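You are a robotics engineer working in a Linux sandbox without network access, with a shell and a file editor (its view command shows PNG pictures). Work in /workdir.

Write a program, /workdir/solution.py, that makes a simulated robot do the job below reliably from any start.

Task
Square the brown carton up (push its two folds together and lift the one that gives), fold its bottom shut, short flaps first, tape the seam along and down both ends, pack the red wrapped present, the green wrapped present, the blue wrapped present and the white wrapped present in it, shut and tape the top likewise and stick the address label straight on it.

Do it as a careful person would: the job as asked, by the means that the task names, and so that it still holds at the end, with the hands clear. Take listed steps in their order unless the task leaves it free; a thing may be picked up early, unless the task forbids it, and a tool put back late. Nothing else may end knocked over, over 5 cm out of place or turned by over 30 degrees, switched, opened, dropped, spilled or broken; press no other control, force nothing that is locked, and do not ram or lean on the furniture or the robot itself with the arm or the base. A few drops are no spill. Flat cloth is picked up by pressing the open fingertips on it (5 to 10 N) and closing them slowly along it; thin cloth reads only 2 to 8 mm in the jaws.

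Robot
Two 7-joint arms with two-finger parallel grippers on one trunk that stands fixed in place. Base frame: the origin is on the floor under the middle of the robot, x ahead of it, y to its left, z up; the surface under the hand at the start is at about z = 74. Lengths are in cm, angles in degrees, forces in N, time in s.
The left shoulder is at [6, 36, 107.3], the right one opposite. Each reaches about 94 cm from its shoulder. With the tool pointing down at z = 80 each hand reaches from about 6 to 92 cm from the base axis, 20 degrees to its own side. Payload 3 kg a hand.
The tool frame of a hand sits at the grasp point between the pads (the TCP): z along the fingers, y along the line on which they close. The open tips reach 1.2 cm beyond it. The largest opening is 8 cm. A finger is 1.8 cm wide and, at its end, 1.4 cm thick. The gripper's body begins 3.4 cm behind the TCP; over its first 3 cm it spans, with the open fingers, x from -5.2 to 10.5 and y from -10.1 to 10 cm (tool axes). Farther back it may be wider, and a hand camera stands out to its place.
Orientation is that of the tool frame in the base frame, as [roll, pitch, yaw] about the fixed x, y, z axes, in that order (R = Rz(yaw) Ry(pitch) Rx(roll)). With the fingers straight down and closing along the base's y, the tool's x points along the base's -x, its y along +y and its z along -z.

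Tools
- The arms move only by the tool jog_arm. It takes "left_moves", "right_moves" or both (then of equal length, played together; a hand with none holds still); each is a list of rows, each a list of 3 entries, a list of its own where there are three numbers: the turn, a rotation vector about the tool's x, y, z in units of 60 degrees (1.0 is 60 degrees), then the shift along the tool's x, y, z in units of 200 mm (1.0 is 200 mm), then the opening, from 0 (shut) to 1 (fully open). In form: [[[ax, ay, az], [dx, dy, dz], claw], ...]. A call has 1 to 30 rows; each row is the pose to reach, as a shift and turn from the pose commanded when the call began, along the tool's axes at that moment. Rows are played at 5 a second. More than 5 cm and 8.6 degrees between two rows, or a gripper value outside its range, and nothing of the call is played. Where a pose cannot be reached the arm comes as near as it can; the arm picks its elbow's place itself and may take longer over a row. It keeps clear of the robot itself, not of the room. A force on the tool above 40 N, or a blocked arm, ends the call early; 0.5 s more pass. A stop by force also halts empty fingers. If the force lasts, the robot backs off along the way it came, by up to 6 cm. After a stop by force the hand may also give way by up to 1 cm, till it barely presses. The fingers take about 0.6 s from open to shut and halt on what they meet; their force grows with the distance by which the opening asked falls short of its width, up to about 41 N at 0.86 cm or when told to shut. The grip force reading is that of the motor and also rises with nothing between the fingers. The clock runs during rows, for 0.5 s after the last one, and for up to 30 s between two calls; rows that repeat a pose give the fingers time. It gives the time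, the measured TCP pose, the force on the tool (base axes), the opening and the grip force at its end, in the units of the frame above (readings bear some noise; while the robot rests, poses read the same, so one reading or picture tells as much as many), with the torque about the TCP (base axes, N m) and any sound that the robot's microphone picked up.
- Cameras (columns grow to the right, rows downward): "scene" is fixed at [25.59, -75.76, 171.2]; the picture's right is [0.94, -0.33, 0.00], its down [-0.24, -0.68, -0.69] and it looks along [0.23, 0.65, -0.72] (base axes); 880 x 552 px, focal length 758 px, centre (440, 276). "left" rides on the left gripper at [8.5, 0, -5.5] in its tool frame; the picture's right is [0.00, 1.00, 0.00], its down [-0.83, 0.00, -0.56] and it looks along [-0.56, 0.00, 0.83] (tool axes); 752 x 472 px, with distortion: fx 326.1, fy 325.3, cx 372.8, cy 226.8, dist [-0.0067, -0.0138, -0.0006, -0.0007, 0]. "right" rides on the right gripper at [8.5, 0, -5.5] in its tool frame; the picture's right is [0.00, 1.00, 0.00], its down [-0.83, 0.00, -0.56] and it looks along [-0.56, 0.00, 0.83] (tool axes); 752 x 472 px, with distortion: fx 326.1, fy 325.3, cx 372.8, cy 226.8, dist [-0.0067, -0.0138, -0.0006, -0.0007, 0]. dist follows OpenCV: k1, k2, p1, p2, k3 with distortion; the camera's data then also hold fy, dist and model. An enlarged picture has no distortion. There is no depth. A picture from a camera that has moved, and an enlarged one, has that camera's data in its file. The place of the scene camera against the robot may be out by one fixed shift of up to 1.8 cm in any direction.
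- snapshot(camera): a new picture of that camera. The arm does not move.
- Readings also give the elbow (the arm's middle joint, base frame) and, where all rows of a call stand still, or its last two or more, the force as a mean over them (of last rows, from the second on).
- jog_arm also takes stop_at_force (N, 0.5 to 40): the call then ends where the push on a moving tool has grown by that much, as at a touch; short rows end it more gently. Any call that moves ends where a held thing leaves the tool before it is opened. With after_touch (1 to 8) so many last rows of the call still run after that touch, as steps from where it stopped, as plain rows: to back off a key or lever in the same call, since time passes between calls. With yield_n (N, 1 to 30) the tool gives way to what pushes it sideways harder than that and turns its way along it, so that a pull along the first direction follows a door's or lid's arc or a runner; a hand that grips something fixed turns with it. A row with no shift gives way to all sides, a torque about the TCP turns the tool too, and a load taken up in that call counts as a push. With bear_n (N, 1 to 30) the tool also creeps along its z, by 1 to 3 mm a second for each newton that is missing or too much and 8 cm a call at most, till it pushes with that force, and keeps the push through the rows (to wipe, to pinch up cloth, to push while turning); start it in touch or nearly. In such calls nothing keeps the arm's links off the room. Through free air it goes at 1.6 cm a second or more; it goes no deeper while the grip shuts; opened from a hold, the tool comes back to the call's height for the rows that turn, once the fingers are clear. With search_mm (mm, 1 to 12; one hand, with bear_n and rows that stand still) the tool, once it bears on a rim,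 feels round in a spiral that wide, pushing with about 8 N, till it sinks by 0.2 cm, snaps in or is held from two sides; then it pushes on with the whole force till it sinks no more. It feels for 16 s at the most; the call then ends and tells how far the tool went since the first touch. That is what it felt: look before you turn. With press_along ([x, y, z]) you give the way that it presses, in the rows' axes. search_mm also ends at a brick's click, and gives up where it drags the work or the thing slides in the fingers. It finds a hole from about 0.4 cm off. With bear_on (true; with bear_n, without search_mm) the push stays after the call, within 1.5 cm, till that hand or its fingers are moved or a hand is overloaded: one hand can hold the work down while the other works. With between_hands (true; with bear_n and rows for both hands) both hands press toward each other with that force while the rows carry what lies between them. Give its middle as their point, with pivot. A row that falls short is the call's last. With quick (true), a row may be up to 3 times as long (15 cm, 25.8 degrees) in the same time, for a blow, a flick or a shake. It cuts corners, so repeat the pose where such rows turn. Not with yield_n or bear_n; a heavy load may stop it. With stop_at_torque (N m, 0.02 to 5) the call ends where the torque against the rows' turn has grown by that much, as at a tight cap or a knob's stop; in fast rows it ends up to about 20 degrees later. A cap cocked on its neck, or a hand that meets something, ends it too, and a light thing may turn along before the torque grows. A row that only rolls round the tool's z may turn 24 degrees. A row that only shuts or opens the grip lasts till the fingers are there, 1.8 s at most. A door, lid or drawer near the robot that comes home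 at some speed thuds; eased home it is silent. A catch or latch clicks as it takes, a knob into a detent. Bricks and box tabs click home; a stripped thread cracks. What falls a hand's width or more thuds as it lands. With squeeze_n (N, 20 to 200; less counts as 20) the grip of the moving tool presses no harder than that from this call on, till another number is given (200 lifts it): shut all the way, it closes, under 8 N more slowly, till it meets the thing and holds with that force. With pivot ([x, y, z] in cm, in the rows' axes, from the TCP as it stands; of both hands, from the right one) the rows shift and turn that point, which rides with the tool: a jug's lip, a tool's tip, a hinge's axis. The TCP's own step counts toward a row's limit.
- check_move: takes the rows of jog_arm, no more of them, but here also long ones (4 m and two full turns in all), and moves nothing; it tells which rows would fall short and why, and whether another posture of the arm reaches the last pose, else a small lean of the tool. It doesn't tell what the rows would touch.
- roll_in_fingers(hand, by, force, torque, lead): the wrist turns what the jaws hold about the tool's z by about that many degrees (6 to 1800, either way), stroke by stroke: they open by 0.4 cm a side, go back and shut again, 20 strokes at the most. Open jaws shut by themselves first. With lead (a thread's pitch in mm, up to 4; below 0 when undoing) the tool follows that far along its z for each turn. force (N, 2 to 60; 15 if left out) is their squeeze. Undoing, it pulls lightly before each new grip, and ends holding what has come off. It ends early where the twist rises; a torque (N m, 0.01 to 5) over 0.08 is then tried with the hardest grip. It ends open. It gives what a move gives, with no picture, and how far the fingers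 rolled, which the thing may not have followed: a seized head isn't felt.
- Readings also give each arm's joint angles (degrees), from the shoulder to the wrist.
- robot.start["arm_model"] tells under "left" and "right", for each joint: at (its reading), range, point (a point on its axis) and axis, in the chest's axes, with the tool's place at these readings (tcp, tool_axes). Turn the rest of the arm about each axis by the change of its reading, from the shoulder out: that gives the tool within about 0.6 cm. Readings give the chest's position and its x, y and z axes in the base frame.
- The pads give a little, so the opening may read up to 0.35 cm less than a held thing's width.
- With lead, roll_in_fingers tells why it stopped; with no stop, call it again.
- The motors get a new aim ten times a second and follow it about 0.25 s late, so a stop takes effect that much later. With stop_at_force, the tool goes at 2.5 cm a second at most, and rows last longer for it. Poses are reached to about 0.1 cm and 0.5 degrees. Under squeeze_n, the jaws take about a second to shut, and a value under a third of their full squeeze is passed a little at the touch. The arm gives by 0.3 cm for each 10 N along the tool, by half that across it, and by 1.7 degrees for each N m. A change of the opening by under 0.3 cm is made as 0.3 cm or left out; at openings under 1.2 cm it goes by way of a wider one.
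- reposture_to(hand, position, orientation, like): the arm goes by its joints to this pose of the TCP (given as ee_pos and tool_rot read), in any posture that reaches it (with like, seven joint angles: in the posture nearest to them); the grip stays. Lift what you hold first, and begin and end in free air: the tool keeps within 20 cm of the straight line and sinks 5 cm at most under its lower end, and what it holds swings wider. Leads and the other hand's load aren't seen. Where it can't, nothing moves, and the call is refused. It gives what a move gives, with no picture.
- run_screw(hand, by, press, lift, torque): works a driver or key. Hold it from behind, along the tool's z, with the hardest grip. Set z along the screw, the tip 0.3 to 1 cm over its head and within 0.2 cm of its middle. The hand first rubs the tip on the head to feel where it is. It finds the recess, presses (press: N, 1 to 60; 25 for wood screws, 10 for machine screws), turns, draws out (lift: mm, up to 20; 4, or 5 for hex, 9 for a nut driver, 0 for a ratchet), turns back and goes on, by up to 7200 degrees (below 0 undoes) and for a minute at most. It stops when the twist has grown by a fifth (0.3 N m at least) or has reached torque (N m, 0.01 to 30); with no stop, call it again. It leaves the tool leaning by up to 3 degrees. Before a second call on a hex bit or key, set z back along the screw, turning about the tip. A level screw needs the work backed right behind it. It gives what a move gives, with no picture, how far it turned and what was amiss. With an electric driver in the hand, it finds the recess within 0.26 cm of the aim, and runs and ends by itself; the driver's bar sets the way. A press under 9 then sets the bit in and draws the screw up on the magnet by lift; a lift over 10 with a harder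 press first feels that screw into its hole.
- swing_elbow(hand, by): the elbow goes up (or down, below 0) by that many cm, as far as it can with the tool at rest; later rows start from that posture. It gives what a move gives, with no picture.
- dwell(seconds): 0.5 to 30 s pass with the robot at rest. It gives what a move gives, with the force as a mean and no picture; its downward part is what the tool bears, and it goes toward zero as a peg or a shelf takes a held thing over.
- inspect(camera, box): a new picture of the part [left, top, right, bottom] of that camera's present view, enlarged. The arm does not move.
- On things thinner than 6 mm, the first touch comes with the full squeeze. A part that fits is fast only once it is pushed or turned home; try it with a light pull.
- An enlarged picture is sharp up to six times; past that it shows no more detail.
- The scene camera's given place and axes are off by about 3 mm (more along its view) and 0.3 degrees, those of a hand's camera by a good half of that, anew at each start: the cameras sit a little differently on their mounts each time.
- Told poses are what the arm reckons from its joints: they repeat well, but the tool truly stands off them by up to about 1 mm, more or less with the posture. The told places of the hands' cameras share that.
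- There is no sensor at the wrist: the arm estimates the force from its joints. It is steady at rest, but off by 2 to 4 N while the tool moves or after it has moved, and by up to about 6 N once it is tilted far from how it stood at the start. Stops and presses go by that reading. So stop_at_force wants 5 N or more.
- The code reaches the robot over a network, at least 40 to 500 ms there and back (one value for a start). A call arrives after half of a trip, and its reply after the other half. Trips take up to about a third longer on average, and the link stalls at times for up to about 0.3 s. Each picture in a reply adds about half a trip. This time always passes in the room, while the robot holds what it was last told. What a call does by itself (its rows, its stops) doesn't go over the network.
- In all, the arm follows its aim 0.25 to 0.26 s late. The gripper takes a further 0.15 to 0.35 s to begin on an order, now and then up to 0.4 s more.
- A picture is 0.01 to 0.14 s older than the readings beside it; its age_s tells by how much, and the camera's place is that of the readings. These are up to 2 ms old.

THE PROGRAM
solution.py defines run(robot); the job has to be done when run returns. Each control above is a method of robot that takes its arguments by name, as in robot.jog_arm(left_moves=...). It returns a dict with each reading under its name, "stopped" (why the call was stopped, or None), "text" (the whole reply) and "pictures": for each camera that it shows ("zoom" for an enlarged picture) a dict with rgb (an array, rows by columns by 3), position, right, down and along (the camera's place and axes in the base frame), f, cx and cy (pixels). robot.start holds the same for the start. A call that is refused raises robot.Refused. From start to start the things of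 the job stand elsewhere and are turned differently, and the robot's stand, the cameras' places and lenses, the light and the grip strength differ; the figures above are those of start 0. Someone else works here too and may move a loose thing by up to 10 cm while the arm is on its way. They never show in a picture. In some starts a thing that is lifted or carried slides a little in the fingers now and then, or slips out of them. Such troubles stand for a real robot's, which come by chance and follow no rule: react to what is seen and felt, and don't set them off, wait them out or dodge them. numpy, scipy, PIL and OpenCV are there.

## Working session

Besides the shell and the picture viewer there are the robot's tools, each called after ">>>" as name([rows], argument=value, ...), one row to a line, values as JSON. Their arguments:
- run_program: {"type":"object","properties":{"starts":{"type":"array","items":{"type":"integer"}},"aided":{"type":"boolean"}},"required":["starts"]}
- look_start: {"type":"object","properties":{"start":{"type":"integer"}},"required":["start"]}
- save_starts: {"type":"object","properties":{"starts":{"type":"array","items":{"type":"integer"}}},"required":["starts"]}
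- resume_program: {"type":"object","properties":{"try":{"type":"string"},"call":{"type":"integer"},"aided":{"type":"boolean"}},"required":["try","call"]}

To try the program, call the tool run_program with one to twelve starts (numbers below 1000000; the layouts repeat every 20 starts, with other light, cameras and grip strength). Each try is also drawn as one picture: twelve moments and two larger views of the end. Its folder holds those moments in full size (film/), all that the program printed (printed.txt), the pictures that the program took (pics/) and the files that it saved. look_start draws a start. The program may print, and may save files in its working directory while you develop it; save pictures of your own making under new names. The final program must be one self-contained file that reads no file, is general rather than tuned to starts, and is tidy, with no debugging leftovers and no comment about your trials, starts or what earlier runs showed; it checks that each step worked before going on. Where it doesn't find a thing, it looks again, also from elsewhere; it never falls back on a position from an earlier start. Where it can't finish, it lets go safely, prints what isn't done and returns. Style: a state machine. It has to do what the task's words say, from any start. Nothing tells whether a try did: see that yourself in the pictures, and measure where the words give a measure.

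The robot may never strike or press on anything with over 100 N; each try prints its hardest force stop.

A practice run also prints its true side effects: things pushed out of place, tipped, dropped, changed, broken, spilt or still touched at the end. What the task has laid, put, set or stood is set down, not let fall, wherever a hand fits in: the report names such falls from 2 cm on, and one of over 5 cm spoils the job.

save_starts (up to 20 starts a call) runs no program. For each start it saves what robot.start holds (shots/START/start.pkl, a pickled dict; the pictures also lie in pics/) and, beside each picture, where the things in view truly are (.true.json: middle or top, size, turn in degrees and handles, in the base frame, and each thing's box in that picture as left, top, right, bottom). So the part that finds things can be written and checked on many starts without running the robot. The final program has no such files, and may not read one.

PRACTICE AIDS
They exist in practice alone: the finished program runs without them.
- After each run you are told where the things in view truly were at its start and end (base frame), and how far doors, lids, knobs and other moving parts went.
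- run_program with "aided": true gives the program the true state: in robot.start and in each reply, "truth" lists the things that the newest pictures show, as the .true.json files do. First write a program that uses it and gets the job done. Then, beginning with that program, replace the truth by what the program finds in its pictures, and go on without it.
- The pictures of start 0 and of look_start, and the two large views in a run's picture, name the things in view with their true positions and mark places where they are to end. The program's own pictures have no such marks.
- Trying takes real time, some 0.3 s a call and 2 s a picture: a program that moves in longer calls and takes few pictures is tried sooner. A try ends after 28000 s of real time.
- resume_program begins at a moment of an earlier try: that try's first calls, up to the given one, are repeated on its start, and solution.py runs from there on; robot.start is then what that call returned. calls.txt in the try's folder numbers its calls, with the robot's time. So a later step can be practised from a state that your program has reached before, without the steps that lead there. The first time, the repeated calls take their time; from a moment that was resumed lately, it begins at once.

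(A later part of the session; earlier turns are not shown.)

>>> run_program(starts=[24,25,26,27,28,29,30,31,32,33,34,35], aided=true)

```text
start 24: the program crashed; ended at 3 s after 3 calls; force stops 0; side effects: none; picture: runs/042_start24/film.png
truly, at the start (base frame, cm): brown carton middle [57.1, -10.6, 74.2], turned -75.0 degrees; wrapped present middle [45.0, 24.7, 76.5], turned -9.0 degrees; brown carton inside top [52.8, -11.8, 81.8], turned -75.0 degrees; wrapped present middle [54.8, 22.6, 76.7], turned -16.0 degrees; wrapped present middle [43.3, 16.5, 76.2], turned -14.0 degrees; wrapped present middle [53.1, 14.4, 76.4], turned -7.0 degrees; address label middle [73.9, 22.5, 81.5], turned -91.0 degrees; present board middle [49.0, 19.5, 74.4], turned -12.0 degrees; brown carton back bottom flap middle [52.4, -27.4, 75.1], turned to 0.0 degrees (shut 90.0, open 0.0); brown carton back wall middle [61.0, -25.1, 75.1], turned to 178.0 degrees (shut 90.0, open 0.0); brown carton right bottom flap middle [53.6, -30.7, 74.4], turned to -0.0 degrees (shut 90.0, open 0.0); brown carton front bottom flap middle [48.5, -12.9, 74.2], turned to 0.0 degrees (shut 90.0, open 0.0); brown carton left bottom flap middle [48.0, -9.4, 74.8], turned to 0.0 degrees (shut 90.0, open 0.0); brown carton left wall middle [56.2, -7.2, 74.8], turned to 2.0 degrees (shut 90.0, open 0.0); brown carton back top flap middle [69.5, -22.8, 75.1], turned to 0.0 degrees (shut 90.0, open 0.0); label feeder middle [76.5, 22.5, 77.7], turned -91.0 degrees
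truly, at the end (base frame, cm): brown carton middle [57.1, -10.6, 74.2], turned -75.0 degrees; wrapped present middle [45.0, 24.7, 76.5], turned -9.0 degrees; brown carton inside top [52.8, -11.8, 81.8], turned -75.0 degrees; wrapped present middle [54.8, 22.6, 76.7], turned -16.0 degrees; wrapped present middle [43.3, 16.5, 76.2], turned -14.0 degrees; wrapped present middle [53.1, 14.4, 76.4], turned -7.0 degrees; address label middle [73.9, 22.5, 81.5], turned -91.0 degrees; brown carton back bottom flap middle [52.4, -27.4, 75.1], turned to 0.0 degrees (shut 90.0, open 0.0); brown carton back wall middle [61.0, -25.1, 75.1], turned to 178.0 degrees (shut 90.0, open 0.0); brown carton right bottom flap middle [53.6, -30.7, 74.4], turned to -0.0 degrees (shut 90.0, open 0.0); present board middle [49.0, 19.5, 74.4], turned -12.0 degrees; brown carton back top flap middle [69.5, -22.8, 75.1], turned to 0.0 degrees (shut 90.0, open 0.0)
truly, parts that move: brown carton back bottom flap turns from 90 (shut) to 0 (open) degrees: 0 at the start, 0 to 0 on the way, 0 at the end; brown carton back wall turns from 90 (shut) to 0 (open) degrees: 178 at the start, 178 to 178 on the way, 178 at the end; brown carton right bottom flap turns from 90 (shut) to 0 (open) degrees: -0 at the start, -0 to -0 on the way, -0 at the end; brown carton front bottom flap turns from 90 (shut) to 0 (open) degrees: 0 at the start, 0 to 0 on the way, 0 at the end; brown carton left bottom flap turns from 90 (shut) to 0 (open) degrees: 0 at the start, 0 to 0 on the way, 0 at the end; brown carton left wall turns from 90 (shut) to 0 (open) degrees: 2 at the start, 2 to 2 on the way, 2 at the end; brown carton back top flap turns from 90 (shut) to 0 (open) degrees: 0 at the start, 0 to 0 on the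 way, 0 at the end
Traceback (most recent call last):
  File "solution.py", line 8, in run
    g=T['red tape gun']; W=Pose(g['centre'],rot(Z,g['yaw'])); G=W@Pose([-5,-1.77,0],down(0))
      ~^^^^^^^^^^^^^^^^
KeyError: 'red tape gun'

start 25: the program ran to its end; ended at 9 s after 9 calls; force stops 0; side effects: none; picture: runs/042_start25/film.png
truly, at the start (base frame, cm): brown carton middle [52.6, -7.0, 74.2], turned -71.0 degrees; wrapped present middle [53.8, 29.3, 76.5], turned -63.0 degrees; brown carton inside top [48.4, -8.5, 81.8], turned -71.0 degrees; wrapped present middle [57.9, 20.2, 76.7], turned -70.0 degrees; wrapped present middle [46.1, 25.9, 76.2], turned -68.0 degrees; wrapped present middle [50.2, 16.7, 76.4], turned -61.0 degrees; address label middle [71.0, 25.5, 81.5], turned -76.0 degrees; brown carton back top flap middle [65.9, -18.2, 75.1], turned to 0.0 degrees (shut 90.0, open 0.0); brown carton back wall middle [57.5, -21.2, 75.1], turned to 178.0 degrees (shut 90.0, open 0.0); brown carton front top flap middle [61.0, -4.1, 74.2], turned to 0.0 degrees (shut 90.0, open 0.0); brown carton left top flap middle [59.5, -0.9, 74.8], turned to 0.0 degrees (shut 90.0, open 0.0); brown carton left wall middle [51.5, -3.7, 74.8], turned to 2.0 degrees (shut 90.0, open 0.0); carton leaflet middle [88.4, -8.4, 87.3], turned -98.0 degrees; brown carton back bottom flap middle [49.1, -24.1, 75.1], turned to 0.0 degrees (shut 90.0, open 0.0); brown carton front bottom flap middle [44.2, -9.9, 74.2], turned to 0.0 degrees (shut 90.0, open 0.0); brown carton left bottom flap middle [43.4, -6.5, 74.8], turned to 0.0 degrees (shut 90.0, open 0.0)
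truly, at the end (base frame, cm): brown carton middle [52.6, -7.0, 74.2], turned -71.0 degrees; wrapped present middle [53.8, 29.3, 76.5], turned -63.0 degrees; brown carton inside top [48.4, -8.5, 81.8], turned -71.0 degrees; wrapped present middle [57.9, 20.2, 76.7], turned -70.0 degrees; wrapped present middle [46.1, 25.9, 76.2], turned -68.0 degrees; wrapped present middle [50.2, 16.7, 76.4], turned -61.0 degrees; address label middle [71.0, 25.5, 81.5], turned -76.0 degrees; label feeder middle [73.5, 26.1, 77.7], turned -76.0 degrees; present board middle [52.0, 23.0, 74.4], turned -66.0 degrees; brown carton right bottom flap middle [50.7, -27.3, 74.4], turned to -0.0 degrees (shut 90.0, open 0.0); brown carton back bottom flap middle [49.1, -24.1, 75.1], turned to 0.0 degrees (shut 90.0, open 0.0); red tape gun middle [60.9, -42.9, 76.9], turned 13.0 degrees; brown carton right wall middle [58.7, -24.5, 74.4], turned to 2.0 degrees (shut 90.0, open 0.0); brown carton back wall middle [57.5, -21.2, 75.1], turned to 178.0 degrees (shut 90.0, open 0.0); brown carton right top flap middle [66.7, -21.7, 74.4], turned to -0.0 degrees (shut 90.0, open 0.0); brown carton back top flap middle [65.9, -18.2, 75.1], turned to 0.0 degrees (shut 90.0, open 0.0)
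truly, parts that move: brown carton back top flap turns from 90 (shut) to 0 (open) degrees: 0 at the start, 0 to 0 on the way, 0 at the end; brown carton back wall turns from 90 (shut) to 0 (open) degrees: 178 at the start, 178 to 178 on the way, 178 at the end; brown carton front top flap turns from 90 (shut) to 0 (open) degrees: 0 at the start, 0 to 0 on the way, 0 at the end; brown carton left top flap turns from 90 (shut) to 0 (open) degrees: 0 at the start, 0 to 0 on the way, 0 at the end; brown carton left wall turns from 90 (shut) to 0 (open) degrees: 2 at the start, 2 to 2 on the way, 2 at the end; brown carton back bottom flap turns from 90 (shut) to 0 (open) degrees: 0 at the start, 0 to 0 on the way, 0 at the end; brown carton front bottom flap turns from 90 (shut) to 0 (open) degrees: 0 at the start, 0 to 0 on the way, 0 at the end; brown carton left bottom flap turns from 90 (shut) to 0 (open) degrees: 0 at the start, 0 to 0 on the way, 0 at the end

start 26: the program ran to its end; ended at 10 s after 9 calls; force stops 0; side effects: none; picture: runs/042_start26/film.png
truly, at the start (base frame, cm): brown carton middle [47.6, -9.4, 74.2], turned -63.0 degrees; wrapped present middle [37.7, 16.4, 76.5], turned 97.0 degrees; brown carton inside top [43.7, -11.5, 81.8], turned -63.0 degrees; wrapped present middle [46.1, 17.1, 76.2], turned 92.0 degrees; wrapped present middle [45.3, 27.0, 76.4], turned 99.0 degrees; address label middle [65.1, 25.2, 81.5], turned -78.0 degrees; brown carton back top flap middle [62.4, -18.6, 75.1], turned to 0.0 degrees (shut 90.0, open 0.0); brown carton back wall middle [54.5, -22.7, 75.1], turned to 178.0 degrees (shut 90.0, open 0.0); brown carton right bottom flap middle [48.6, -29.7, 74.4], turned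 to -0.0 degrees (shut 90.0, open 0.0); brown carton back bottom flap middle [46.7, -26.8, 75.1], turned to 0.0 degrees (shut 90.0, open 0.0); red tape gun middle [57.2, -46.2, 76.9], turned 25.0 degrees; label feeder middle [67.7, 25.8, 77.7], turned -78.0 degrees; present board middle [41.5, 21.7, 74.4], turned 94.0 degrees; carton leaflet middle [84.9, -6.3, 87.3], turned -88.0 degrees; brown carton front top flap middle [55.5, -5.3, 74.2], turned to 0.0 degrees (shut 90.0, open 0.0); brown carton left top flap middle [53.5, -2.4, 74.8], turned to 0.0 degrees (shut 90.0, open 0.0)
truly, at the end (base frame, cm): brown carton middle [47.6, -9.4, 74.2], turned -63.0 degrees; wrapped present middle [37.7, 16.4, 76.5], turned 97.0 degrees; brown carton inside top [43.7, -11.5, 81.8], turned -63.0 degrees; wrapped present middle [37.0, 26.4, 76.7], turned 90.0 degrees; wrapped present middle [46.1, 17.1, 76.2], turned 92.0 degrees; wrapped present middle [45.3, 27.0, 76.4], turned 99.0 degrees; address label middle [65.1, 25.2, 81.5], turned -78.0 degrees; label feeder middle [67.7, 25.8, 77.7], turned -78.0 degrees; brown carton right bottom flap middle [48.6, -29.7, 74.4], turned to -0.0 degrees (shut 90.0, open 0.0); brown carton back bottom flap middle [46.7, -26.8, 75.1], turned to 0.0 degrees (shut 90.0, open 0.0); red tape gun middle [57.2, -46.2, 76.9], turned 25.0 degrees; brown carton right wall middle [56.2, -25.8, 74.4], turned to 2.0 degrees (shut 90.0, open 0.0); brown carton back wall middle [54.5, -22.7, 75.1], turned to 178.0 degrees (shut 90.0, open 0.0); present board middle [41.5, 21.7, 74.4], turned 94.0 degrees; brown carton right top flap middle [63.7, -21.9, 74.4], turned to -0.0 degrees (shut 90.0, open 0.0); brown carton back top flap middle [62.4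, -18.6, 75.1], turned to 0.0 degrees (shut 90.0, open 0.0)
truly, parts that move: brown carton back top flap turns from 90 (shut) to 0 (open) degrees: 0 at the start, 0 to 0 on the way, 0 at the end; brown carton back wall turns from 90 (shut) to 0 (open) degrees: 178 at the start, 178 to 178 on the way, 178 at the end; brown carton right bottom flap turns from 90 (shut) to 0 (open) degrees: -0 at the start, -0 to -0 on the way, -0 at the end; brown carton back bottom flap turns from 90 (shut) to 0 (open) degrees: 0 at the start, 0 to 0 on the way, 0 at the end; brown carton front top flap turns from 90 (shut) to 0 (open) degrees: 0 at the start, 0 to 0 on the way, 0 at the end; brown carton left top flap turns from 90 (shut) to 0 (open) degrees: 0 at the start, 0 to 0 on the way, 0 at the end; brown carton left wall turns from 90 (shut) to 0 (open) degrees: 2 at the start, 2 to 2 on the way, 2 at the end; brown carton right wall turns from 90 (shut) to 0 (open) degrees: 2 at the start, 2 to 2 on the way, 2 at the end

start 27: the program crashed; ended at 4 s after 3 calls; force stops 0; side effects: none; picture: runs/042_start27/film.png
truly, at the start (base frame, cm): brown carton middle [65.4, -2.5, 74.2], turned -116.0 degrees; wrapped present middle [60.7, 30.6, 76.5], turned -101.0 degrees; brown carton inside top [61.4, -0.6, 81.8], turned -116.0 degrees; wrapped present middle [58.2, 20.9, 76.7], turned -108.0 degrees; wrapped present middle [52.5, 32.7, 76.2], turned -106.0 degrees; wrapped present middle [50.1, 23.0, 76.4], turned -99.0 degrees; address label middle [75.4, 19.5, 81.5], turned -90.0 degrees; brown carton back wall middle [58.8, -16.0, 75.1], turned to 178.0 degrees (shut 90.0, open 0.0); brown carton right wall middle [57.3, -19.2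, 74.4], turned to 2.0 degrees (shut 90.0, open 0.0); brown carton back top flap middle [66.8, -19.9, 75.1], turned to 0.0 degrees (shut 90.0, open 0.0); brown carton back bottom flap middle [50.8, -12.1, 75.1], turned to 0.0 degrees (shut 90.0, open 0.0); brown carton right top flap middle [64.9, -22.9, 74.4], turned to -0.0 degrees (shut 90.0, open 0.0); brown carton right bottom flap middle [49.6, -15.4, 74.4], turned to -0.0 degrees (shut 90.0, open 0.0); brown carton left wall middle [66.9, 0.6, 74.8], turned to 2.0 degrees (shut 90.0, open 0.0); brown carton front top flap middle [73.4, -6.4, 74.2], turned to 0.0 degrees (shut 90.0, open 0.0); present board middle [55.4, 26.8, 74.4], turned -104.0 degrees
truly, at the end (base frame, cm): wrapped present middle [60.7, 30.6, 76.5], turned -101.0 degrees; brown carton inside top [61.4, -0.6, 81.8], turned -116.0 degrees; wrapped present middle [58.2, 20.9, 76.7], turned -108.0 degrees; wrapped present middle [52.5, 32.7, 76.2], turned -106.0 degrees; wrapped present middle [50.1, 23.0, 76.4], turned -99.0 degrees; address label middle [75.4, 19.5, 81.5], turned -90.0 degrees; brown carton right wall middle [57.3, -19.2, 74.4], turned to 2.0 degrees (shut 90.0, open 0.0); brown carton back wall middle [58.8, -16.0, 75.1], turned to 178.0 degrees (shut 90.0, open 0.0); brown carton right top flap middle [64.9, -22.9, 74.4], turned to -0.0 degrees (shut 90.0, open 0.0); present board middle [55.4, 26.8, 74.4], turned -104.0 degrees; brown carton back top flap middle [66.8, -19.9, 75.1], turned to 0.0 degrees (shut 90.0, open 0.0); brown carton left bottom flap middle [59.3, 4.4, 74.8], turned to 0.0 degrees (shut 90.0, open 0.0); brown carton right bottom flap middle [49.6, -15.4, 74.4], turned to -0.0 degrees (shut 90.0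, open 0.0); brown carton back bottom flap middle [50.8, -12.1, 75.1], turned to 0.0 degrees (shut 90.0, open 0.0)
truly, parts that move: brown carton back wall turns from 90 (shut) to 0 (open) degrees: 178 at the start, 178 to 178 on the way, 178 at the end; brown carton right wall turns from 90 (shut) to 0 (open) degrees: 2 at the start, 2 to 2 on the way, 2 at the end; brown carton back top flap turns from 90 (shut) to 0 (open) degrees: 0 at the start, 0 to 0 on the way, 0 at the end; brown carton back bottom flap turns from 90 (shut) to 0 (open) degrees: 0 at the start, 0 to 0 on the way, 0 at the end; brown carton right top flap turns from 90 (shut) to 0 (open) degrees: -0 at the start, -0 to -0 on the way, -0 at the end; brown carton right bottom flap turns from 90 (shut) to 0 (open) degrees: -0 at the start, -0 to -0 on the way, -0 at the end; brown carton left wall turns from 90 (shut) to 0 (open) degrees: 2 at the start, 2 to 2 on the way, 2 at the end; brown carton front top flap turns from 90 (shut) to 0 (open) degrees: 0 at the start, 0 to 0 on the way, 0 at the end
Traceback (most recent call last):
  File "solution.py", line 8, in run
    g=T['red tape gun']; W=Pose(g['centre'],rot(Z,g['yaw'])); G=W@Pose([-5,-1.77,0],down(0))
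      ~^^^^^^^^^^^^^^^^
KeyError: 'red tape gun'

start 28: the program ran to its end; ended at 7 s after 9 calls; force stops 0; side effects: none; picture: runs/042_start28/film.png
truly, at the start (base frame, cm): brown carton middle [51.9, -9.2, 74.2], turned -114.0 degrees; wrapped present middle [37.4, 21.9, 76.5], turned 6.0 degrees; brown carton inside top [47.9, -7.4, 81.8], turned -114.0 degrees; wrapped present middle [47.4, 22.4, 76.7], turned -1.0 degrees; wrapped present middle [37.8, 13.5, 76.2], turned 1.0 degrees; wrapped present middle [47.8, 14.0, 76.4], turned 8.0 degrees; address label middle [65.8, 24.2, 81.5], turned -72.0 degrees; label feeder middle [68.3, 25.0, 77.7], turned -72.0 degrees; brown carton front top flap middle [60.0, -12.9, 74.2], turned to 0.0 degrees (shut 90.0, open 0.0); brown carton left top flap middle [61.1, -9.5, 74.8], turned to 0.0 degrees (shut 90.0, open 0.0); brown carton back top flap middle [53.9, -26.5, 75.1], turned to 0.0 degrees (shut 90.0, open 0.0); brown carton left wall middle [53.4, -6.0, 74.8], turned to 2.0 degrees (shut 90.0, open 0.0); brown carton back wall middle [45.8, -22.9, 75.1], turned to 178.0 degrees (shut 90.0, open 0.0); brown carton right top flap middle [52.1, -29.6, 74.4], turned to -0.0 degrees (shut 90.0, open 0.0); brown carton right wall middle [44.3, -26.1, 74.4], turned to 2.0 degrees (shut 90.0, open 0.0); brown carton front bottom flap middle [43.9, -5.6, 74.2], turned to 0.0 degrees (shut 90.0, open 0.0)
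truly, at the end (base frame, cm): brown carton middle [51.9, -9.2, 74.2], turned -114.0 degrees; wrapped present middle [37.4, 21.9, 76.5], turned 6.0 degrees; brown carton inside top [47.9, -7.4, 81.8], turned -114.0 degrees; wrapped present middle [47.4, 22.4, 76.7], turned -1.0 degrees; wrapped present middle [37.8, 13.5, 76.2], turned 1.0 degrees; wrapped present middle [47.8, 14.0, 76.4], turned 8.0 degrees; address label middle [65.8, 24.2, 81.5], turned -72.0 degrees; label feeder middle [68.3, 25.0, 77.7], turned -72.0 degrees; red tape gun middle [47.6, -45.4, 76.9], turned 9.0 degrees; brown carton right top flap middle [52.1, -29.6, 74.4], turned to -0.0 degrees (shut 90.0, open 0.0); brown carton back top flap middle [53.9, -26.5, 75.1], turned to 0.0 degrees (shut 90.0, open 0.0); brown carton right wall middle [44.3, -26.1, 74.4], turned to 2.0 degrees (shut 90.0, open 0.0); brown carton back wall middle [45.8, -22.9, 75.1], turned to 178.0 degrees (shut 90.0, open 0.0); present board middle [42.6, 18.0, 74.4], turned 3.0 degrees; brown carton right bottom flap middle [36.6, -22.6, 74.4], turned to -0.0 degrees (shut 90.0, open 0.0); brown carton back bottom flap middle [37.7, -19.2, 75.1], turned to 0.0 degrees (shut 90.0, open 0.0)
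truly, parts that move: brown carton front top flap turns from 90 (shut) to 0 (open) degrees: 0 at the start, 0 to 0 on the way, 0 at the end; brown carton left top flap turns from 90 (shut) to 0 (open) degrees: 0 at the start, 0 to 0 on the way, 0 at the end; brown carton back top flap turns from 90 (shut) to 0 (open) degrees: 0 at the start, 0 to 0 on the way, 0 at the end; brown carton left wall turns from 90 (shut) to 0 (open) degrees: 2 at the start, 2 to 2 on the way, 2 at the end; brown carton back wall turns from 90 (shut) to 0 (open) degrees: 178 at the start, 178 to 178 on the way, 178 at the end; brown carton right top flap turns from 90 (shut) to 0 (open) degrees: -0 at the start, -0 to -0 on the way, -0 at the end; brown carton right wall turns from 90 (shut) to 0 (open) degrees: 2 at the start, 2 to 2 on the way, 2 at the end; brown carton front bottom flap turns from 90 (shut) to 0 (open) degrees: 0 at the start, 0 to 0 on the way, 0 at the end

start 29: the program crashed; ended at 3 s after 3 calls; force stops 0; side effects: none; picture: runs/042_start29/film.png
truly, at the start (base frame, cm): brown carton middle [63.3, -9.0, 74.2], turned -108.0 degrees; wrapped present middle [48.6, 24.2, 76.5], turned -6.0 degrees; brown carton inside top [59.0, -7.6, 81.8], turned -108.0 degrees; wrapped present middle [58.5, 22.7, 76.7], turned -13.0 degrees; wrapped present middle [47.3, 15.9, 76.2], turned -11.0 degrees; wrapped present middle [57.2, 14.4, 76.4], turned -4.0 degrees; address label middle [77.8, 20.1, 81.5], turned -79.0 degrees; brown carton back bottom flap middle [50.1, -20.5, 75.1], turned to 0.0 degrees (shut 90.0, open 0.0); brown carton back wall middle [58.6, -23.2, 75.1], turned to 178.0 degrees (shut 90.0, open 0.0); present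 board middle [52.9, 19.3, 74.4], turned -9.0 degrees; brown carton right bottom flap middle [49.4, -23.9, 74.4], turned to -0.0 degrees (shut 90.0, open 0.0); brown carton front bottom flap middle [54.8, -6.2, 74.2], turned to 0.0 degrees (shut 90.0, open 0.0); brown carton right wall middle [57.4, -26.6, 74.4], turned to 2.0 degrees (shut 90.0, open 0.0); brown carton left bottom flap middle [56.3, -3.0, 74.8], turned to 0.0 degrees (shut 90.0, open 0.0); brown carton left wall middle [64.4, -5.7, 74.8], turned to 2.0 degrees (shut 90.0, open 0.0); brown carton back top flap middle [67.0, -26.0, 75.1], turned to 0.0 degrees (shut 90.0, open 0.0)
truly, at the end (base frame, cm): brown carton middle [63.3, -9.0, 74.2], turned -108.0 degrees; wrapped present middle [48.6, 24.2, 76.5], turned -6.0 degrees; brown carton inside top [59.0, -7.6, 81.8], turned -108.0 degrees; wrapped present middle [58.5, 22.7, 76.7], turned -13.0 degrees; wrapped present middle [47.3, 15.9, 76.2], turned -11.0 degrees; wrapped present middle [57.2, 14.4, 76.4], turned -4.0 degrees; address label middle [77.8, 20.1, 81.5], turned -79.0 degrees; brown carton back wall middle [58.6, -23.2, 75.1], turned to 178.0 degrees (shut 90.0, open 0.0); brown carton back bottom flap middle [50.1, -20.5, 75.1], turned to 0.0 degrees (shut 90.0, open 0.0); brown carton right wall middle [57.4, -26.6, 74.4], turned to 2.0 degrees (shut 90.0, open 0.0); present board middle [52.9, 19.3, 74.4], turned -9.0 degrees; brown carton right bottom flap middle [49.4, -23.9, 74.4], turned to -0.0 degrees (shut 90.0, open 0.0); brown carton back top flap middle [67.0, -26.0, 75.1], turned to 0.0 degrees (shut 90.0, open 0.0); brown carton right top flap middle [65.5, -29.2, 74.4], turned to -0.0 degrees (shut 90.0, open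 0.0)
truly, parts that move: brown carton back bottom flap turns from 90 (shut) to 0 (open) degrees: 0 at the start, 0 to 0 on the way, 0 at the end; brown carton back wall turns from 90 (shut) to 0 (open) degrees: 178 at the start, 178 to 178 on the way, 178 at the end; brown carton right bottom flap turns from 90 (shut) to 0 (open) degrees: -0 at the start, -0 to -0 on the way, -0 at the end; brown carton front bottom flap turns from 90 (shut) to 0 (open) degrees: 0 at the start, 0 to 0 on the way, 0 at the end; brown carton right wall turns from 90 (shut) to 0 (open) degrees: 2 at the start, 2 to 2 on the way, 2 at the end; brown carton left bottom flap turns from 90 (shut) to 0 (open) degrees: 0 at the start, 0 to 0 on the way, 0 at the end; brown carton left wall turns from 90 (shut) to 0 (open) degrees: 2 at the start, 2 to 2 on the way, 2 at the end; brown carton back top flap turns from 90 (shut) to 0 (open) degrees: 0 at the start, 0 to 0 on the way, 0 at the end
Traceback (most recent call last):
  File "solution.py", line 8, in run
    g=T['red tape gun']; W=Pose(g['centre'],rot(Z,g['yaw'])); G=W@Pose([-5,-1.77,0],down(0))
      ~^^^^^^^^^^^^^^^^
KeyError: 'red tape gun'

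start 30: the program ran to its end; ended at 8 s after 9 calls; force stops 0; side effects: none; picture: runs/042_start30/film.png
truly, at the start (base frame, cm): brown carton middle [61.5, -6.0, 74.2], turned -90.0 degrees; wrapped present middle [60.7, 24.4, 76.5], turned -83.0 degrees; brown carton inside top [57.0, -6.0, 81.8], turned -90.0 degrees; wrapped present middle [61.4, 14.4, 76.7], turned -90.0 degrees; wrapped present middle [52.4, 23.8, 76.2], turned -88.0 degrees; wrapped present middle [53.0, 13.9, 76.4], turned -81.0 degrees; address label middle [75.4, 19.5, 81.5], turned -90.0 degrees; brown carton back wall middle [61.5, -21.0, 75.1], turned to 178.0 degrees (shut 90.0, open 0.0); brown carton back bottom flap middle [52.6, -21.0, 75.1], turned to 0.0 degrees (shut 90.0, open 0.0); present board middle [56.9, 19.1, 74.4], turned -86.0 degrees; brown carton right wall middle [61.5, -24.5, 74.4], turned to 2.0 degrees (shut 90.0, open 0.0); brown carton right bottom flap middle [53.0, -24.5, 74.4], turned to -0.0 degrees (shut 90.0, open 0.0); brown carton back top flap middle [70.4, -21.0, 75.1], turned to 0.0 degrees (shut 90.0, open 0.0); brown carton right top flap middle [70.0, -24.5, 74.4], turned to -0.0 degrees (shut 90.0, open 0.0); label feeder middle [78.0, 19.5, 77.7], turned -90.0 degrees; brown carton front bottom flap middle [52.6, -6.0, 74.2], turned to 0.0 degrees (shut 90.0, open 0.0)
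truly, at the end (base frame, cm): brown carton middle [61.5, -6.0, 74.2], turned -90.0 degrees; wrapped present middle [60.7, 24.4, 76.5], turned -83.0 degrees; brown carton inside top [57.0, -6.0, 81.8], turned -90.0 degrees; wrapped present middle [61.4, 14.4, 76.7], turned -90.0 degrees; wrapped present middle [52.4, 23.8, 76.2], turned -88.0 degrees; wrapped present middle [53.0, 13.9, 76.4], turned -81.0 degrees; address label middle [75.4, 19.5, 81.5], turned -90.0 degrees; label feeder middle [78.0, 19.5, 77.7], turned -90.0 degrees; present board middle [56.9, 19.1, 74.4], turned -86.0 degrees; red tape gun middle [63.5, -43.0, 76.9], turned 10.0 degrees; brown carton right wall middle [61.5, -24.5, 74.4], turned to 2.0 degrees (shut 90.0, open 0.0); brown carton back wall middle [61.5, -21.0, 75.1], turned to 178.0 degrees (shut 90.0, open 0.0); brown carton right bottom flap middle [53.0, -24.5, 74.4], turned to -0.0 degrees (shut 90.0, open 0.0); brown carton right top flap middle [70.0, -24.5, 74.4], turned to -0.0 degrees (shut 90.0, open 0.0); brown carton back bottom flap middle [52.6, -21.0, 75.1], turned to 0.0 degrees (shut 90.0, open 0.0); brown carton back top flap middle [70.4, -21.0, 75.1], turned to 0.0 degrees (shut 90.0, open 0.0)
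truly, parts that move: brown carton back wall turns from 90 (shut) to 0 (open) degrees: 178 at the start, 178 to 178 on the way, 178 at the end; brown carton back bottom flap turns from 90 (shut) to 0 (open) degrees: 0 at the start, 0 to 0 on the way, 0 at the end; brown carton right wall turns from 90 (shut) to 0 (open) degrees: 2 at the start, 2 to 2 on the way, 2 at the end; brown carton right bottom flap turns from 90 (shut) to 0 (open) degrees: -0 at the start, -0 to -0 on the way, -0 at the end; brown carton back top flap turns from 90 (shut) to 0 (open) degrees: 0 at the start, 0 to 0 on the way, 0 at the end; brown carton right top flap turns from 90 (shut) to 0 (open) degrees: -0 at the start, -0 to -0 on the way, -0 at the end; brown carton front bottom flap turns from 90 (shut) to 0 (open) degrees: 0 at the start, 0 to 0 on the way, 0 at the end; brown carton left bottom flap turns from 90 (shut) to 0 (open) degrees: 0 at the start, 0 to 0 on the way, 0 at the end

start 31: the program ran to its end; ended at 10 s after 9 calls; force stops 0; side effects: none; picture: runs/042_start31/film.png
truly, at the start (base frame, cm): brown carton middle [57.1, -8.1, 74.2], turned -91.0 degrees; wrapped present middle [46.5, 19.7, 76.5], turned 93.0 degrees; brown carton inside top [52.7, -8.0, 81.8], turned -91.0 degrees; wrapped present middle [46.6, 29.7, 76.7], turned 86.0 degrees; wrapped present middle [54.9, 19.6, 76.2], turned 88.0 degrees; wrapped present middle [55.0, 29.6, 76.4], turned 95.0 degrees; address label middle [66.6, 20.1, 81.5], turned -94.0 degrees; brown carton back bottom flap middle [48.0, -22.9, 75.1], turned to 0.0 degrees (shut 90.0, open 0.0); brown carton back wall middle [56.9, -23.1, 75.1], turned to 178.0 degrees (shut 90.0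, open 0.0); present board middle [50.8, 24.7, 74.4], turned 90.0 degrees; brown carton right bottom flap middle [48.3, -26.4, 74.4], turned to -0.0 degrees (shut 90.0, open 0.0); brown carton front bottom flap middle [48.3, -7.9, 74.2], turned to 0.0 degrees (shut 90.0, open 0.0); brown carton right wall middle [56.8, -26.6, 74.4], turned to 2.0 degrees (shut 90.0, open 0.0); brown carton left bottom flap middle [48.7, -4.4, 74.8], turned to 0.0 degrees (shut 90.0, open 0.0); brown carton left wall middle [57.2, -4.6, 74.8], turned to 2.0 degrees (shut 90.0, open 0.0); brown carton back top flap middle [65.8, -23.2, 75.1], turned to 0.0 degrees (shut 90.0, open 0.0)
truly, at the end (base frame, cm): brown carton middle [57.1, -8.1, 74.2], turned -91.0 degrees; wrapped present middle [46.5, 19.7, 76.5], turned 93.0 degrees; brown carton inside top [52.7, -8.0, 81.8], turned -91.0 degrees; wrapped present middle [46.6, 29.7, 76.7], turned 86.0 degrees; wrapped present middle [54.9, 19.6, 76.2], turned 88.0 degrees; wrapped present middle [55.0, 29.6, 76.4], turned 95.0 degrees; address label middle [66.6, 20.1, 81.5], turned -94.0 degrees; label feeder middle [69.2, 20.0, 77.7], turned -94.0 degrees; present board middle [50.8, 24.7, 74.4], turned 90.0 degrees; red tape gun middle [55.4, -42.8, 76.9], turned 5.0 degrees; brown carton right wall middle [56.8, -26.6, 74.4], turned to 2.0 degrees (shut 90.0, open 0.0); brown carton back wall middle [56.9, -23.1, 75.1], turned to 178.0 degrees (shut 90.0, open 0.0); brown carton right top flap middle [65.3, -26.7, 74.4], turned to -0.0 degrees (shut 90.0, open 0.0); brown carton right bottom flap middle [48.3, -26.4, 74.4], turned to -0.0 degrees (shut 90.0, open 0.0); brown carton back top flap middle [65.8, -23.2, 75.1],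 turned to 0.0 degrees (shut 90.0, open 0.0); brown carton back bottom flap middle [48.0, -22.9, 75.1], turned to 0.0 degrees (shut 90.0, open 0.0)
truly, parts that move: brown carton back bottom flap turns from 90 (shut) to 0 (open) degrees: 0 at the start, 0 to 0 on the way, 0 at the end; brown carton back wall turns from 90 (shut) to 0 (open) degrees: 178 at the start, 178 to 178 on the way, 178 at the end; brown carton right bottom flap turns from 90 (shut) to 0 (open) degrees: -0 at the start, -0 to -0 on the way, -0 at the end; brown carton front bottom flap turns from 90 (shut) to 0 (open) degrees: 0 at the start, 0 to 0 on the way, 0 at the end; brown carton right wall turns from 90 (shut) to 0 (open) degrees: 2 at the start, 2 to 2 on the way, 2 at the end; brown carton left bottom flap turns from 90 (shut) to 0 (open) degrees: 0 at the start, 0 to 0 on the way, 0 at the end; brown carton left wall turns from 90 (shut) to 0 (open) degrees: 2 at the start, 2 to 2 on the way, 2 at the end; brown carton back top flap turns from 90 (shut) to 0 (open) degrees: 0 at the start, 0 to 0 on the way, 0 at the end

start 32: the program crashed; ended at 4 s after 3 calls; force stops 0; side effects: none; picture: runs/042_start32/film.png
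truly, at the start (base frame, cm): brown carton middle [59.6, -0.8, 74.2], turned -111.0 degrees; wrapped present middle [58.5, 28.6, 76.5], turned -162.0 degrees; brown carton inside top [55.4, 0.8, 81.8], turned -111.0 degrees; wrapped present middle [48.9, 26.0, 76.7], turned -169.0 degrees; wrapped present middle [56.3, 36.7, 76.2], turned -167.0 degrees; wrapped present middle [46.7, 34.1, 76.4], turned -160.0 degrees; address label middle [70.4, 19.5, 81.5], turned -90.0 degrees; brown carton back wall middle [54.3, -14.8, 75.1], turned to 178.0 degrees (shut 90.0, open 0.0); brown carton back top flap middle [62.6, -17.9, 75.1], turned to 0.0 degrees (shut 90.0, open 0.0); brown carton right wall middle [53.0, -18.1, 74.4], turned to 2.0 degrees (shut 90.0, open 0.0); brown carton right top flap middle [61.0, -21.1, 74.4], turned to -0.0 degrees (shut 90.0, open 0.0); brown carton back bottom flap middle [46.0, -11.6, 75.1], turned to 0.0 degrees (shut 90.0, open 0.0); brown carton right bottom flap middle [45.1, -15.1, 74.4], turned to -0.0 degrees (shut 90.0, open 0.0); brown carton front top flap middle [67.9, -3.9, 74.2], turned to 0.0 degrees (shut 90.0, open 0.0); brown carton left wall middle [60.8, 2.5, 74.8], turned to 2.0 degrees (shut 90.0, open 0.0); brown carton left top flap middle [68.8, -0.5, 74.8], turned to 0.0 degrees (shut 90.0, open 0.0)
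truly, at the end (base frame, cm): wrapped present middle [58.5, 28.6, 76.5], turned -162.0 degrees; brown carton inside top [55.4, 0.8, 81.8], turned -111.0 degrees; wrapped present middle [48.9, 26.0, 76.7], turned -169.0 degrees; wrapped present middle [56.3, 36.7, 76.2], turned -167.0 degrees; wrapped present middle [46.7, 34.1, 76.4], turned -160.0 degrees; address label middle [70.4, 19.5, 81.5], turned -90.0 degrees; brown carton right top flap middle [61.0, -21.1, 74.4], turned to -0.0 degrees (shut 90.0, open 0.0); label feeder middle [73.0, 19.5, 77.7], turned -90.0 degrees; brown carton back top flap middle [62.6, -17.9, 75.1], turned to 0.0 degrees (shut 90.0, open 0.0); brown carton right wall middle [53.0, -18.1, 74.4], turned to 2.0 degrees (shut 90.0, open 0.0); brown carton back wall middle [54.3, -14.8, 75.1], turned to 178.0 degrees (shut 90.0, open 0.0); brown carton left bottom flap middle [52.9, 5.5, 74.8], turned to 0.0 degrees (shut 90.0, open 0.0); brown carton left wall middle [60.8, 2.5, 74.8], turned to 2.0 degrees (shut 90.0, open 0.0)
truly, parts that move: brown carton back wall turns from 90 (shut) to 0 (open) degrees: 178 at the start, 178 to 178 on the way, 178 at the end; brown carton back top flap turns from 90 (shut) to 0 (open) degrees: 0 at the start, 0 to 0 on the way, 0 at the end; brown carton right wall turns from 90 (shut) to 0 (open) degrees: 2 at the start, 2 to 2 on the way, 2 at the end; brown carton right top flap turns from 90 (shut) to 0 (open) degrees: -0 at the start, -0 to -0 on the way, -0 at the end; brown carton back bottom flap turns from 90 (shut) to 0 (open) degrees: 0 at the start, 0 to 0 on the way, 0 at the end; brown carton right bottom flap turns from 90 (shut) to 0 (open) degrees: -0 at the start, -0 to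 -0 on the way, -0 at the end; brown carton front top flap turns from 90 (shut) to 0 (open) degrees: 0 at the start, 0 to 0 on the way, 0 at the end; brown carton left wall turns from 90 (shut) to 0 (open) degrees: 2 at the start, 2 to 2 on the way, 2 at the end
Traceback (most recent call last):
  File "solution.py", line 8, in run
    g=T['red tape gun']; W=Pose(g['centre'],rot(Z,g['yaw'])); G=W@Pose([-5,-1.77,0],down(0))
      ~^^^^^^^^^^^^^^^^
KeyError: 'red tape gun'

start 33: the program ran to its end; ended at 12 s after 9 calls; force stops 0; side effects: none; picture: runs/042_start33/film.png
truly, at the start (base frame, cm): brown carton middle [47.8, 4.8, 74.2], turned -63.0 degrees; wrapped present middle [45.5, 41.4, 76.5], turned -40.0 degrees; brown carton inside top [43.8, 2.8, 81.8], turned -63.0 degrees; wrapped present middle [52.8, 34.6, 76.7], turned -47.0 degrees; wrapped present middle [39.8, 35.3, 76.2], turned -45.0 degrees; wrapped present middle [47.1, 28.4, 76.4], turned -38.0 degrees; address label middle [67.4, 27.0, 81.5], turned -106.0 degrees; present board middle [46.3, 34.9, 74.4], turned -43.0 degrees; brown carton front bottom flap middle [39.8, 0.8, 74.2], turned to 0.0 degrees (shut 90.0, open 0.0); brown carton left bottom flap middle [38.6, 4.1, 74.8], turned to 0.0 degrees (shut 90.0, open 0.0); brown carton back bottom flap middle [46.6, -12.6, 75.1], turned to 0.0 degrees (shut 90.0, open 0.0); brown carton left wall middle [46.2, 7.9, 74.8], turned to 2.0 degrees (shut 90.0, open 0.0); brown carton back wall middle [54.5, -8.6, 75.1], turned to 178.0 degrees (shut 90.0, open 0.0); brown carton right bottom flap middle [48.5, -15.5, 74.4], turned to -0.0 degrees (shut 90.0, open 0.0); brown carton right wall middle [56.1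, -11.7, 74.4], turned to 2.0 degrees (shut 90.0, open 0.0); brown carton left top flap middle [53.8, 11.8, 74.8], turned to 0.0 degrees (shut 90.0, open 0.0)
truly, at the end (base frame, cm): brown carton middle [47.8, 4.8, 74.2], turned -63.0 degrees; wrapped present middle [45.5, 41.4, 76.5], turned -40.0 degrees; brown carton inside top [43.8, 2.8, 81.8], turned -63.0 degrees; wrapped present middle [52.8, 34.6, 76.7], turned -47.0 degrees; wrapped present middle [39.8, 35.3, 76.2], turned -45.0 degrees; wrapped present middle [47.1, 28.4, 76.4], turned -38.0 degrees; address label middle [67.4, 27.0, 81.5], turned -106.0 degrees; label feeder middle [69.9, 26.3, 77.7], turned -106.0 degrees; brown carton right bottom flap middle [48.5, -15.5, 74.4], turned to -0.0 degrees (shut 90.0, open 0.0); brown carton back bottom flap middle [46.6, -12.6, 75.1], turned to 0.0 degrees (shut 90.0, open 0.0); brown carton left top flap middle [53.8, 11.8, 74.8], turned to 0.0 degrees (shut 90.0, open 0.0); present board middle [46.3, 34.9, 74.4], turned -43.0 degrees; red tape gun middle [54.6, -33.0, 76.9], turned 29.0 degrees; brown carton right wall middle [56.1, -11.7, 74.4], turned to 2.0 degrees (shut 90.0, open 0.0); brown carton back wall middle [54.5, -8.6, 75.1], turned to 178.0 degrees (shut 90.0, open 0.0); brown carton front top flap middle [55.7, 8.8, 74.2], turned to 0.0 degrees (shut 90.0, open 0.0)
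truly, parts that move: brown carton front bottom flap turns from 90 (shut) to 0 (open) degrees: 0 at the start, 0 to 0 on the way, 0 at the end; brown carton left bottom flap turns from 90 (shut) to 0 (open) degrees: 0 at the start, 0 to 0 on the way, 0 at the end; brown carton back bottom flap turns from 90 (shut) to 0 (open) degrees: 0 at the start, 0 to 0 on the way, 0 at the end; brown carton left wall turns from 90 (shut) to 0 (open) degrees: 2 at the start, 2 to 2 on the way, 2 at the end; brown carton back wall turns from 90 (shut) to 0 (open) degrees: 178 at the start, 178 to 178 on the way, 178 at the end; brown carton right bottom flap turns from 90 (shut) to 0 (open) degrees: -0 at the start, -0 to -0 on the way, -0 at the end; brown carton right wall turns from 90 (shut) to 0 (open) degrees: 2 at the start, 2 to 2 on the way, 2 at the end; brown carton left top flap turns from 90 (shut) to 0 (open) degrees: 0 at the start, 0 to 0 on the way, 0 at the end

start 34: the program ran to its end; ended at 9 s after 9 calls; force stops 0; side effects: none; picture: runs/042_start34/film.png
truly, at the start (base frame, cm): brown carton middle [54.5, -5.8, 74.2], turned -65.0 degrees; wrapped present middle [42.8, 34.8, 76.5], turned 37.0 degrees; brown carton inside top [50.5, -7.7, 81.8], turned -65.0 degrees; wrapped present middle [51.1, 40.4, 76.7], turned 30.0 degrees; wrapped present middle [47.5, 27.8, 76.2], turned 32.0 degrees; wrapped present middle [55.8, 33.4, 76.4], turned 39.0 degrees; address label middle [72.1, 29.7, 81.5], turned -89.0 degrees; brown carton back wall middle [60.9, -19.4, 75.1], turned to 178.0 degrees (shut 90.0, open 0.0); brown carton back top flap middle [69.0, -15.6, 75.1], turned to 0.0 degrees (shut 90.0, open 0.0);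 brown carton right wall middle [62.5, -22.6, 74.4], turned to 2.0 degrees (shut 90.0, open 0.0); brown carton right top flap middle [70.1, -18.9, 74.4], turned to -0.0 degrees (shut 90.0, open 0.0); brown carton back bottom flap middle [52.9, -23.2, 75.1], turned to 0.0 degrees (shut 90.0, open 0.0); brown carton front top flap middle [62.5, -2.0, 74.2], turned to 0.0 degrees (shut 90.0, open 0.0); brown carton right bottom flap middle [54.8, -26.2, 74.4], turned to -0.0 degrees (shut 90.0, open 0.0); brown carton left wall middle [53.0, -2.7, 74.8], turned to 2.0 degrees (shut 90.0, open 0.0); brown carton left top flap middle [60.7, 1.0, 74.8], turned to 0.0 degrees (shut 90.0, open 0.0)
truly, at the end (base frame, cm): brown carton middle [54.5, -5.8, 74.2], turned -65.0 degrees; wrapped present middle [42.8, 34.8, 76.5], turned 37.0 degrees; brown carton inside top [50.5, -7.7, 81.8], turned -65.0 degrees; wrapped present middle [51.1, 40.4, 76.7], turned 30.0 degrees; wrapped present middle [47.5, 27.8, 76.2], turned 32.0 degrees; wrapped present middle [55.8, 33.4, 76.4], turned 39.0 degrees; address label middle [72.1, 29.7, 81.5], turned -89.0 degrees; label feeder middle [74.7, 29.7, 77.7], turned -89.0 degrees; red tape gun middle [59.6, -40.8, 76.9], turned -9.0 degrees; brown carton right bottom flap middle [54.8, -26.2, 74.4], turned to -0.0 degrees (shut 90.0, open 0.0); brown carton back bottom flap middle [52.9, -23.2, 75.1], turned to 0.0 degrees (shut 90.0, open 0.0); brown carton right wall middle [62.5, -22.6, 74.4], turned to 2.0 degrees (shut 90.0, open 0.0); brown carton back wall middle [60.9, -19.4, 75.1], turned to 178.0 degrees (shut 90.0, open 0.0); present board middle [49.3, 34.1, 74.4], turned 34.0 degrees; brown carton right top flap middle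 [70.1, -18.9, 74.4], turned to -0.0 degrees (shut 90.0, open 0.0); brown carton back top flap middle [69.0, -15.6, 75.1], turned to 0.0 degrees (shut 90.0, open 0.0)
truly, parts that move: brown carton back wall turns from 90 (shut) to 0 (open) degrees: 178 at the start, 178 to 178 on the way, 178 at the end; brown carton back top flap turns from 90 (shut) to 0 (open) degrees: 0 at the start, 0 to 0 on the way, 0 at the end; brown carton right wall turns from 90 (shut) to 0 (open) degrees: 2 at the start, 2 to 2 on the way, 2 at the end; brown carton right top flap turns from 90 (shut) to 0 (open) degrees: -0 at the start, -0 to -0 on the way, -0 at the end; brown carton back bottom flap turns from 90 (shut) to 0 (open) degrees: 0 at the start, 0 to 0 on the way, 0 at the end; brown carton front top flap turns from 90 (shut) to 0 (open) degrees: 0 at the start, 0 to 0 on the way, 0 at the end; brown carton right bottom flap turns from 90 (shut) to 0 (open) degrees: -0 at the start, -0 to -0 on the way, -0 at the end; brown carton left wall turns from 90 (shut) to 0 (open) degrees: 2 at the start, 2 to 2 on the way, 2 at the end

start 35: the program ran to its end; ended at 9 s after 9 calls; force stops 0; side effects: none; picture: runs/042_start35/film.png
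truly, at the start (base frame, cm): brown carton middle [51.2, -1.4, 74.2], turned -86.0 degrees; wrapped present middle [43.0, 30.4, 76.5], turned -36.0 degrees; brown carton inside top [46.7, -1.7, 81.8], turned -86.0 degrees; wrapped present middle [50.8, 24.1, 76.7], turned -43.0 degrees; wrapped present middle [37.8, 23.9, 76.2], turned -41.0 degrees; wrapped present middle [45.5, 17.6, 76.4], turned -34.0 degrees; address label middle [66.8, 27.5, 81.5], turned -84.0 degrees; brown carton back wall middle [52.2, -16.3, 75.1], turned to 178.0 degrees (shut 90.0, open 0.0); brown carton left wall middle [50.9, 2.1, 74.8], turned to 2.0 degrees (shut 90.0, open 0.0); brown carton back top flap middle [61.0, -15.7, 75.1], turned to 0.0 degrees (shut 90.0, open 0.0); present board middle [44.3, 24.0, 74.4], turned -39.0 degrees; brown carton back bottom flap middle [43.3, -16.9, 75.1], turned to 0.0 degrees (shut 90.0, open 0.0); brown carton right wall middle [52.4, -19.9, 74.4], turned to 2.0 degrees (shut 90.0, open 0.0); brown carton front top flap middle [60.0, -0.8, 74.2], turned to 0.0 degrees (shut 90.0, open 0.0); brown carton front bottom flap middle [42.3, -2.0, 74.2], turned to 0.0 degrees (shut 90.0, open 0.0); brown carton left top flap middle [59.4, 2.7, 74.8], turned to 0.0 degrees (shut 90.0, open 0.0)
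truly, at the end (base frame, cm): brown carton middle [51.2, -1.4, 74.2], turned -86.0 degrees; wrapped present middle [43.0, 30.4, 76.5], turned -36.0 degrees; brown carton inside top [46.7, -1.7, 81.8], turned -86.0 degrees; wrapped present middle [50.8, 24.1, 76.7], turned -43.0 degrees; wrapped present middle [37.8, 23.9, 76.2], turned -41.0 degrees; wrapped present middle [45.5, 17.6, 76.4], turned -34.0 degrees; address label middle [66.8, 27.5, 81.5], turned -84.0 degrees; label feeder middle [69.4, 27.8, 77.7], turned -84.0 degrees; red tape gun middle [50.7, -34.9, 76.9], turned 6.0 degrees; brown carton right wall middle [52.4, -19.9, 74.4], turned to 2.0 degrees (shut 90.0, open 0.0); brown carton back wall middle [52.2, -16.3, 75.1], turned to 178.0 degrees (shut 90.0, open 0.0); present board middle [44.3, 24.0, 74.4], turned -39.0 degrees; brown carton right bottom flap middle [43.9, -20.4, 74.4], turned to -0.0 degrees (shut 90.0, open 0.0); brown carton back bottom flap middle [43.3, -16.9, 75.1], turned to 0.0 degrees (shut 90.0, open 0.0); brown carton right top flap middle [60.9, -19.3, 74.4], turned to -0.0 degrees (shut 90.0, open 0.0); brown carton back top flap middle [61.0, -15.7, 75.1], turned to 0.0 degrees (shut 90.0, open 0.0)
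truly, parts that move: brown carton back wall turns from 90 (shut) to 0 (open) degrees: 178 at the start, 178 to 178 on the way, 178 at the end; brown carton left wall turns from 90 (shut) to 0 (open) degrees: 2 at the start, 2 to 2 on the way, 2 at the end; brown carton back top flap turns from 90 (shut) to 0 (open) degrees: 0 at the start, 0 to 0 on the way, 0 at the end; brown carton back bottom flap turns from 90 (shut) to 0 (open) degrees: 0 at the start, 0 to 0 on the way, 0 at the end; brown carton right wall turns from 90 (shut) to 0 (open) degrees: 2 at the start, 2 to 2 on the way, 2 at the end; brown carton front top flap turns from 90 (shut) to 0 (open) degrees: 0 at the start, 0 to 0 on the way, 0 at the end; brown carton front bottom flap turns from 90 (shut) to 0 (open) degrees: 0 at the start, 0 to 0 on the way, 0 at the end; brown carton left top flap turns from 90 (shut) to 0 (open) degrees: 0 at the start, 0 to 0 on the way, 0 at the end
```

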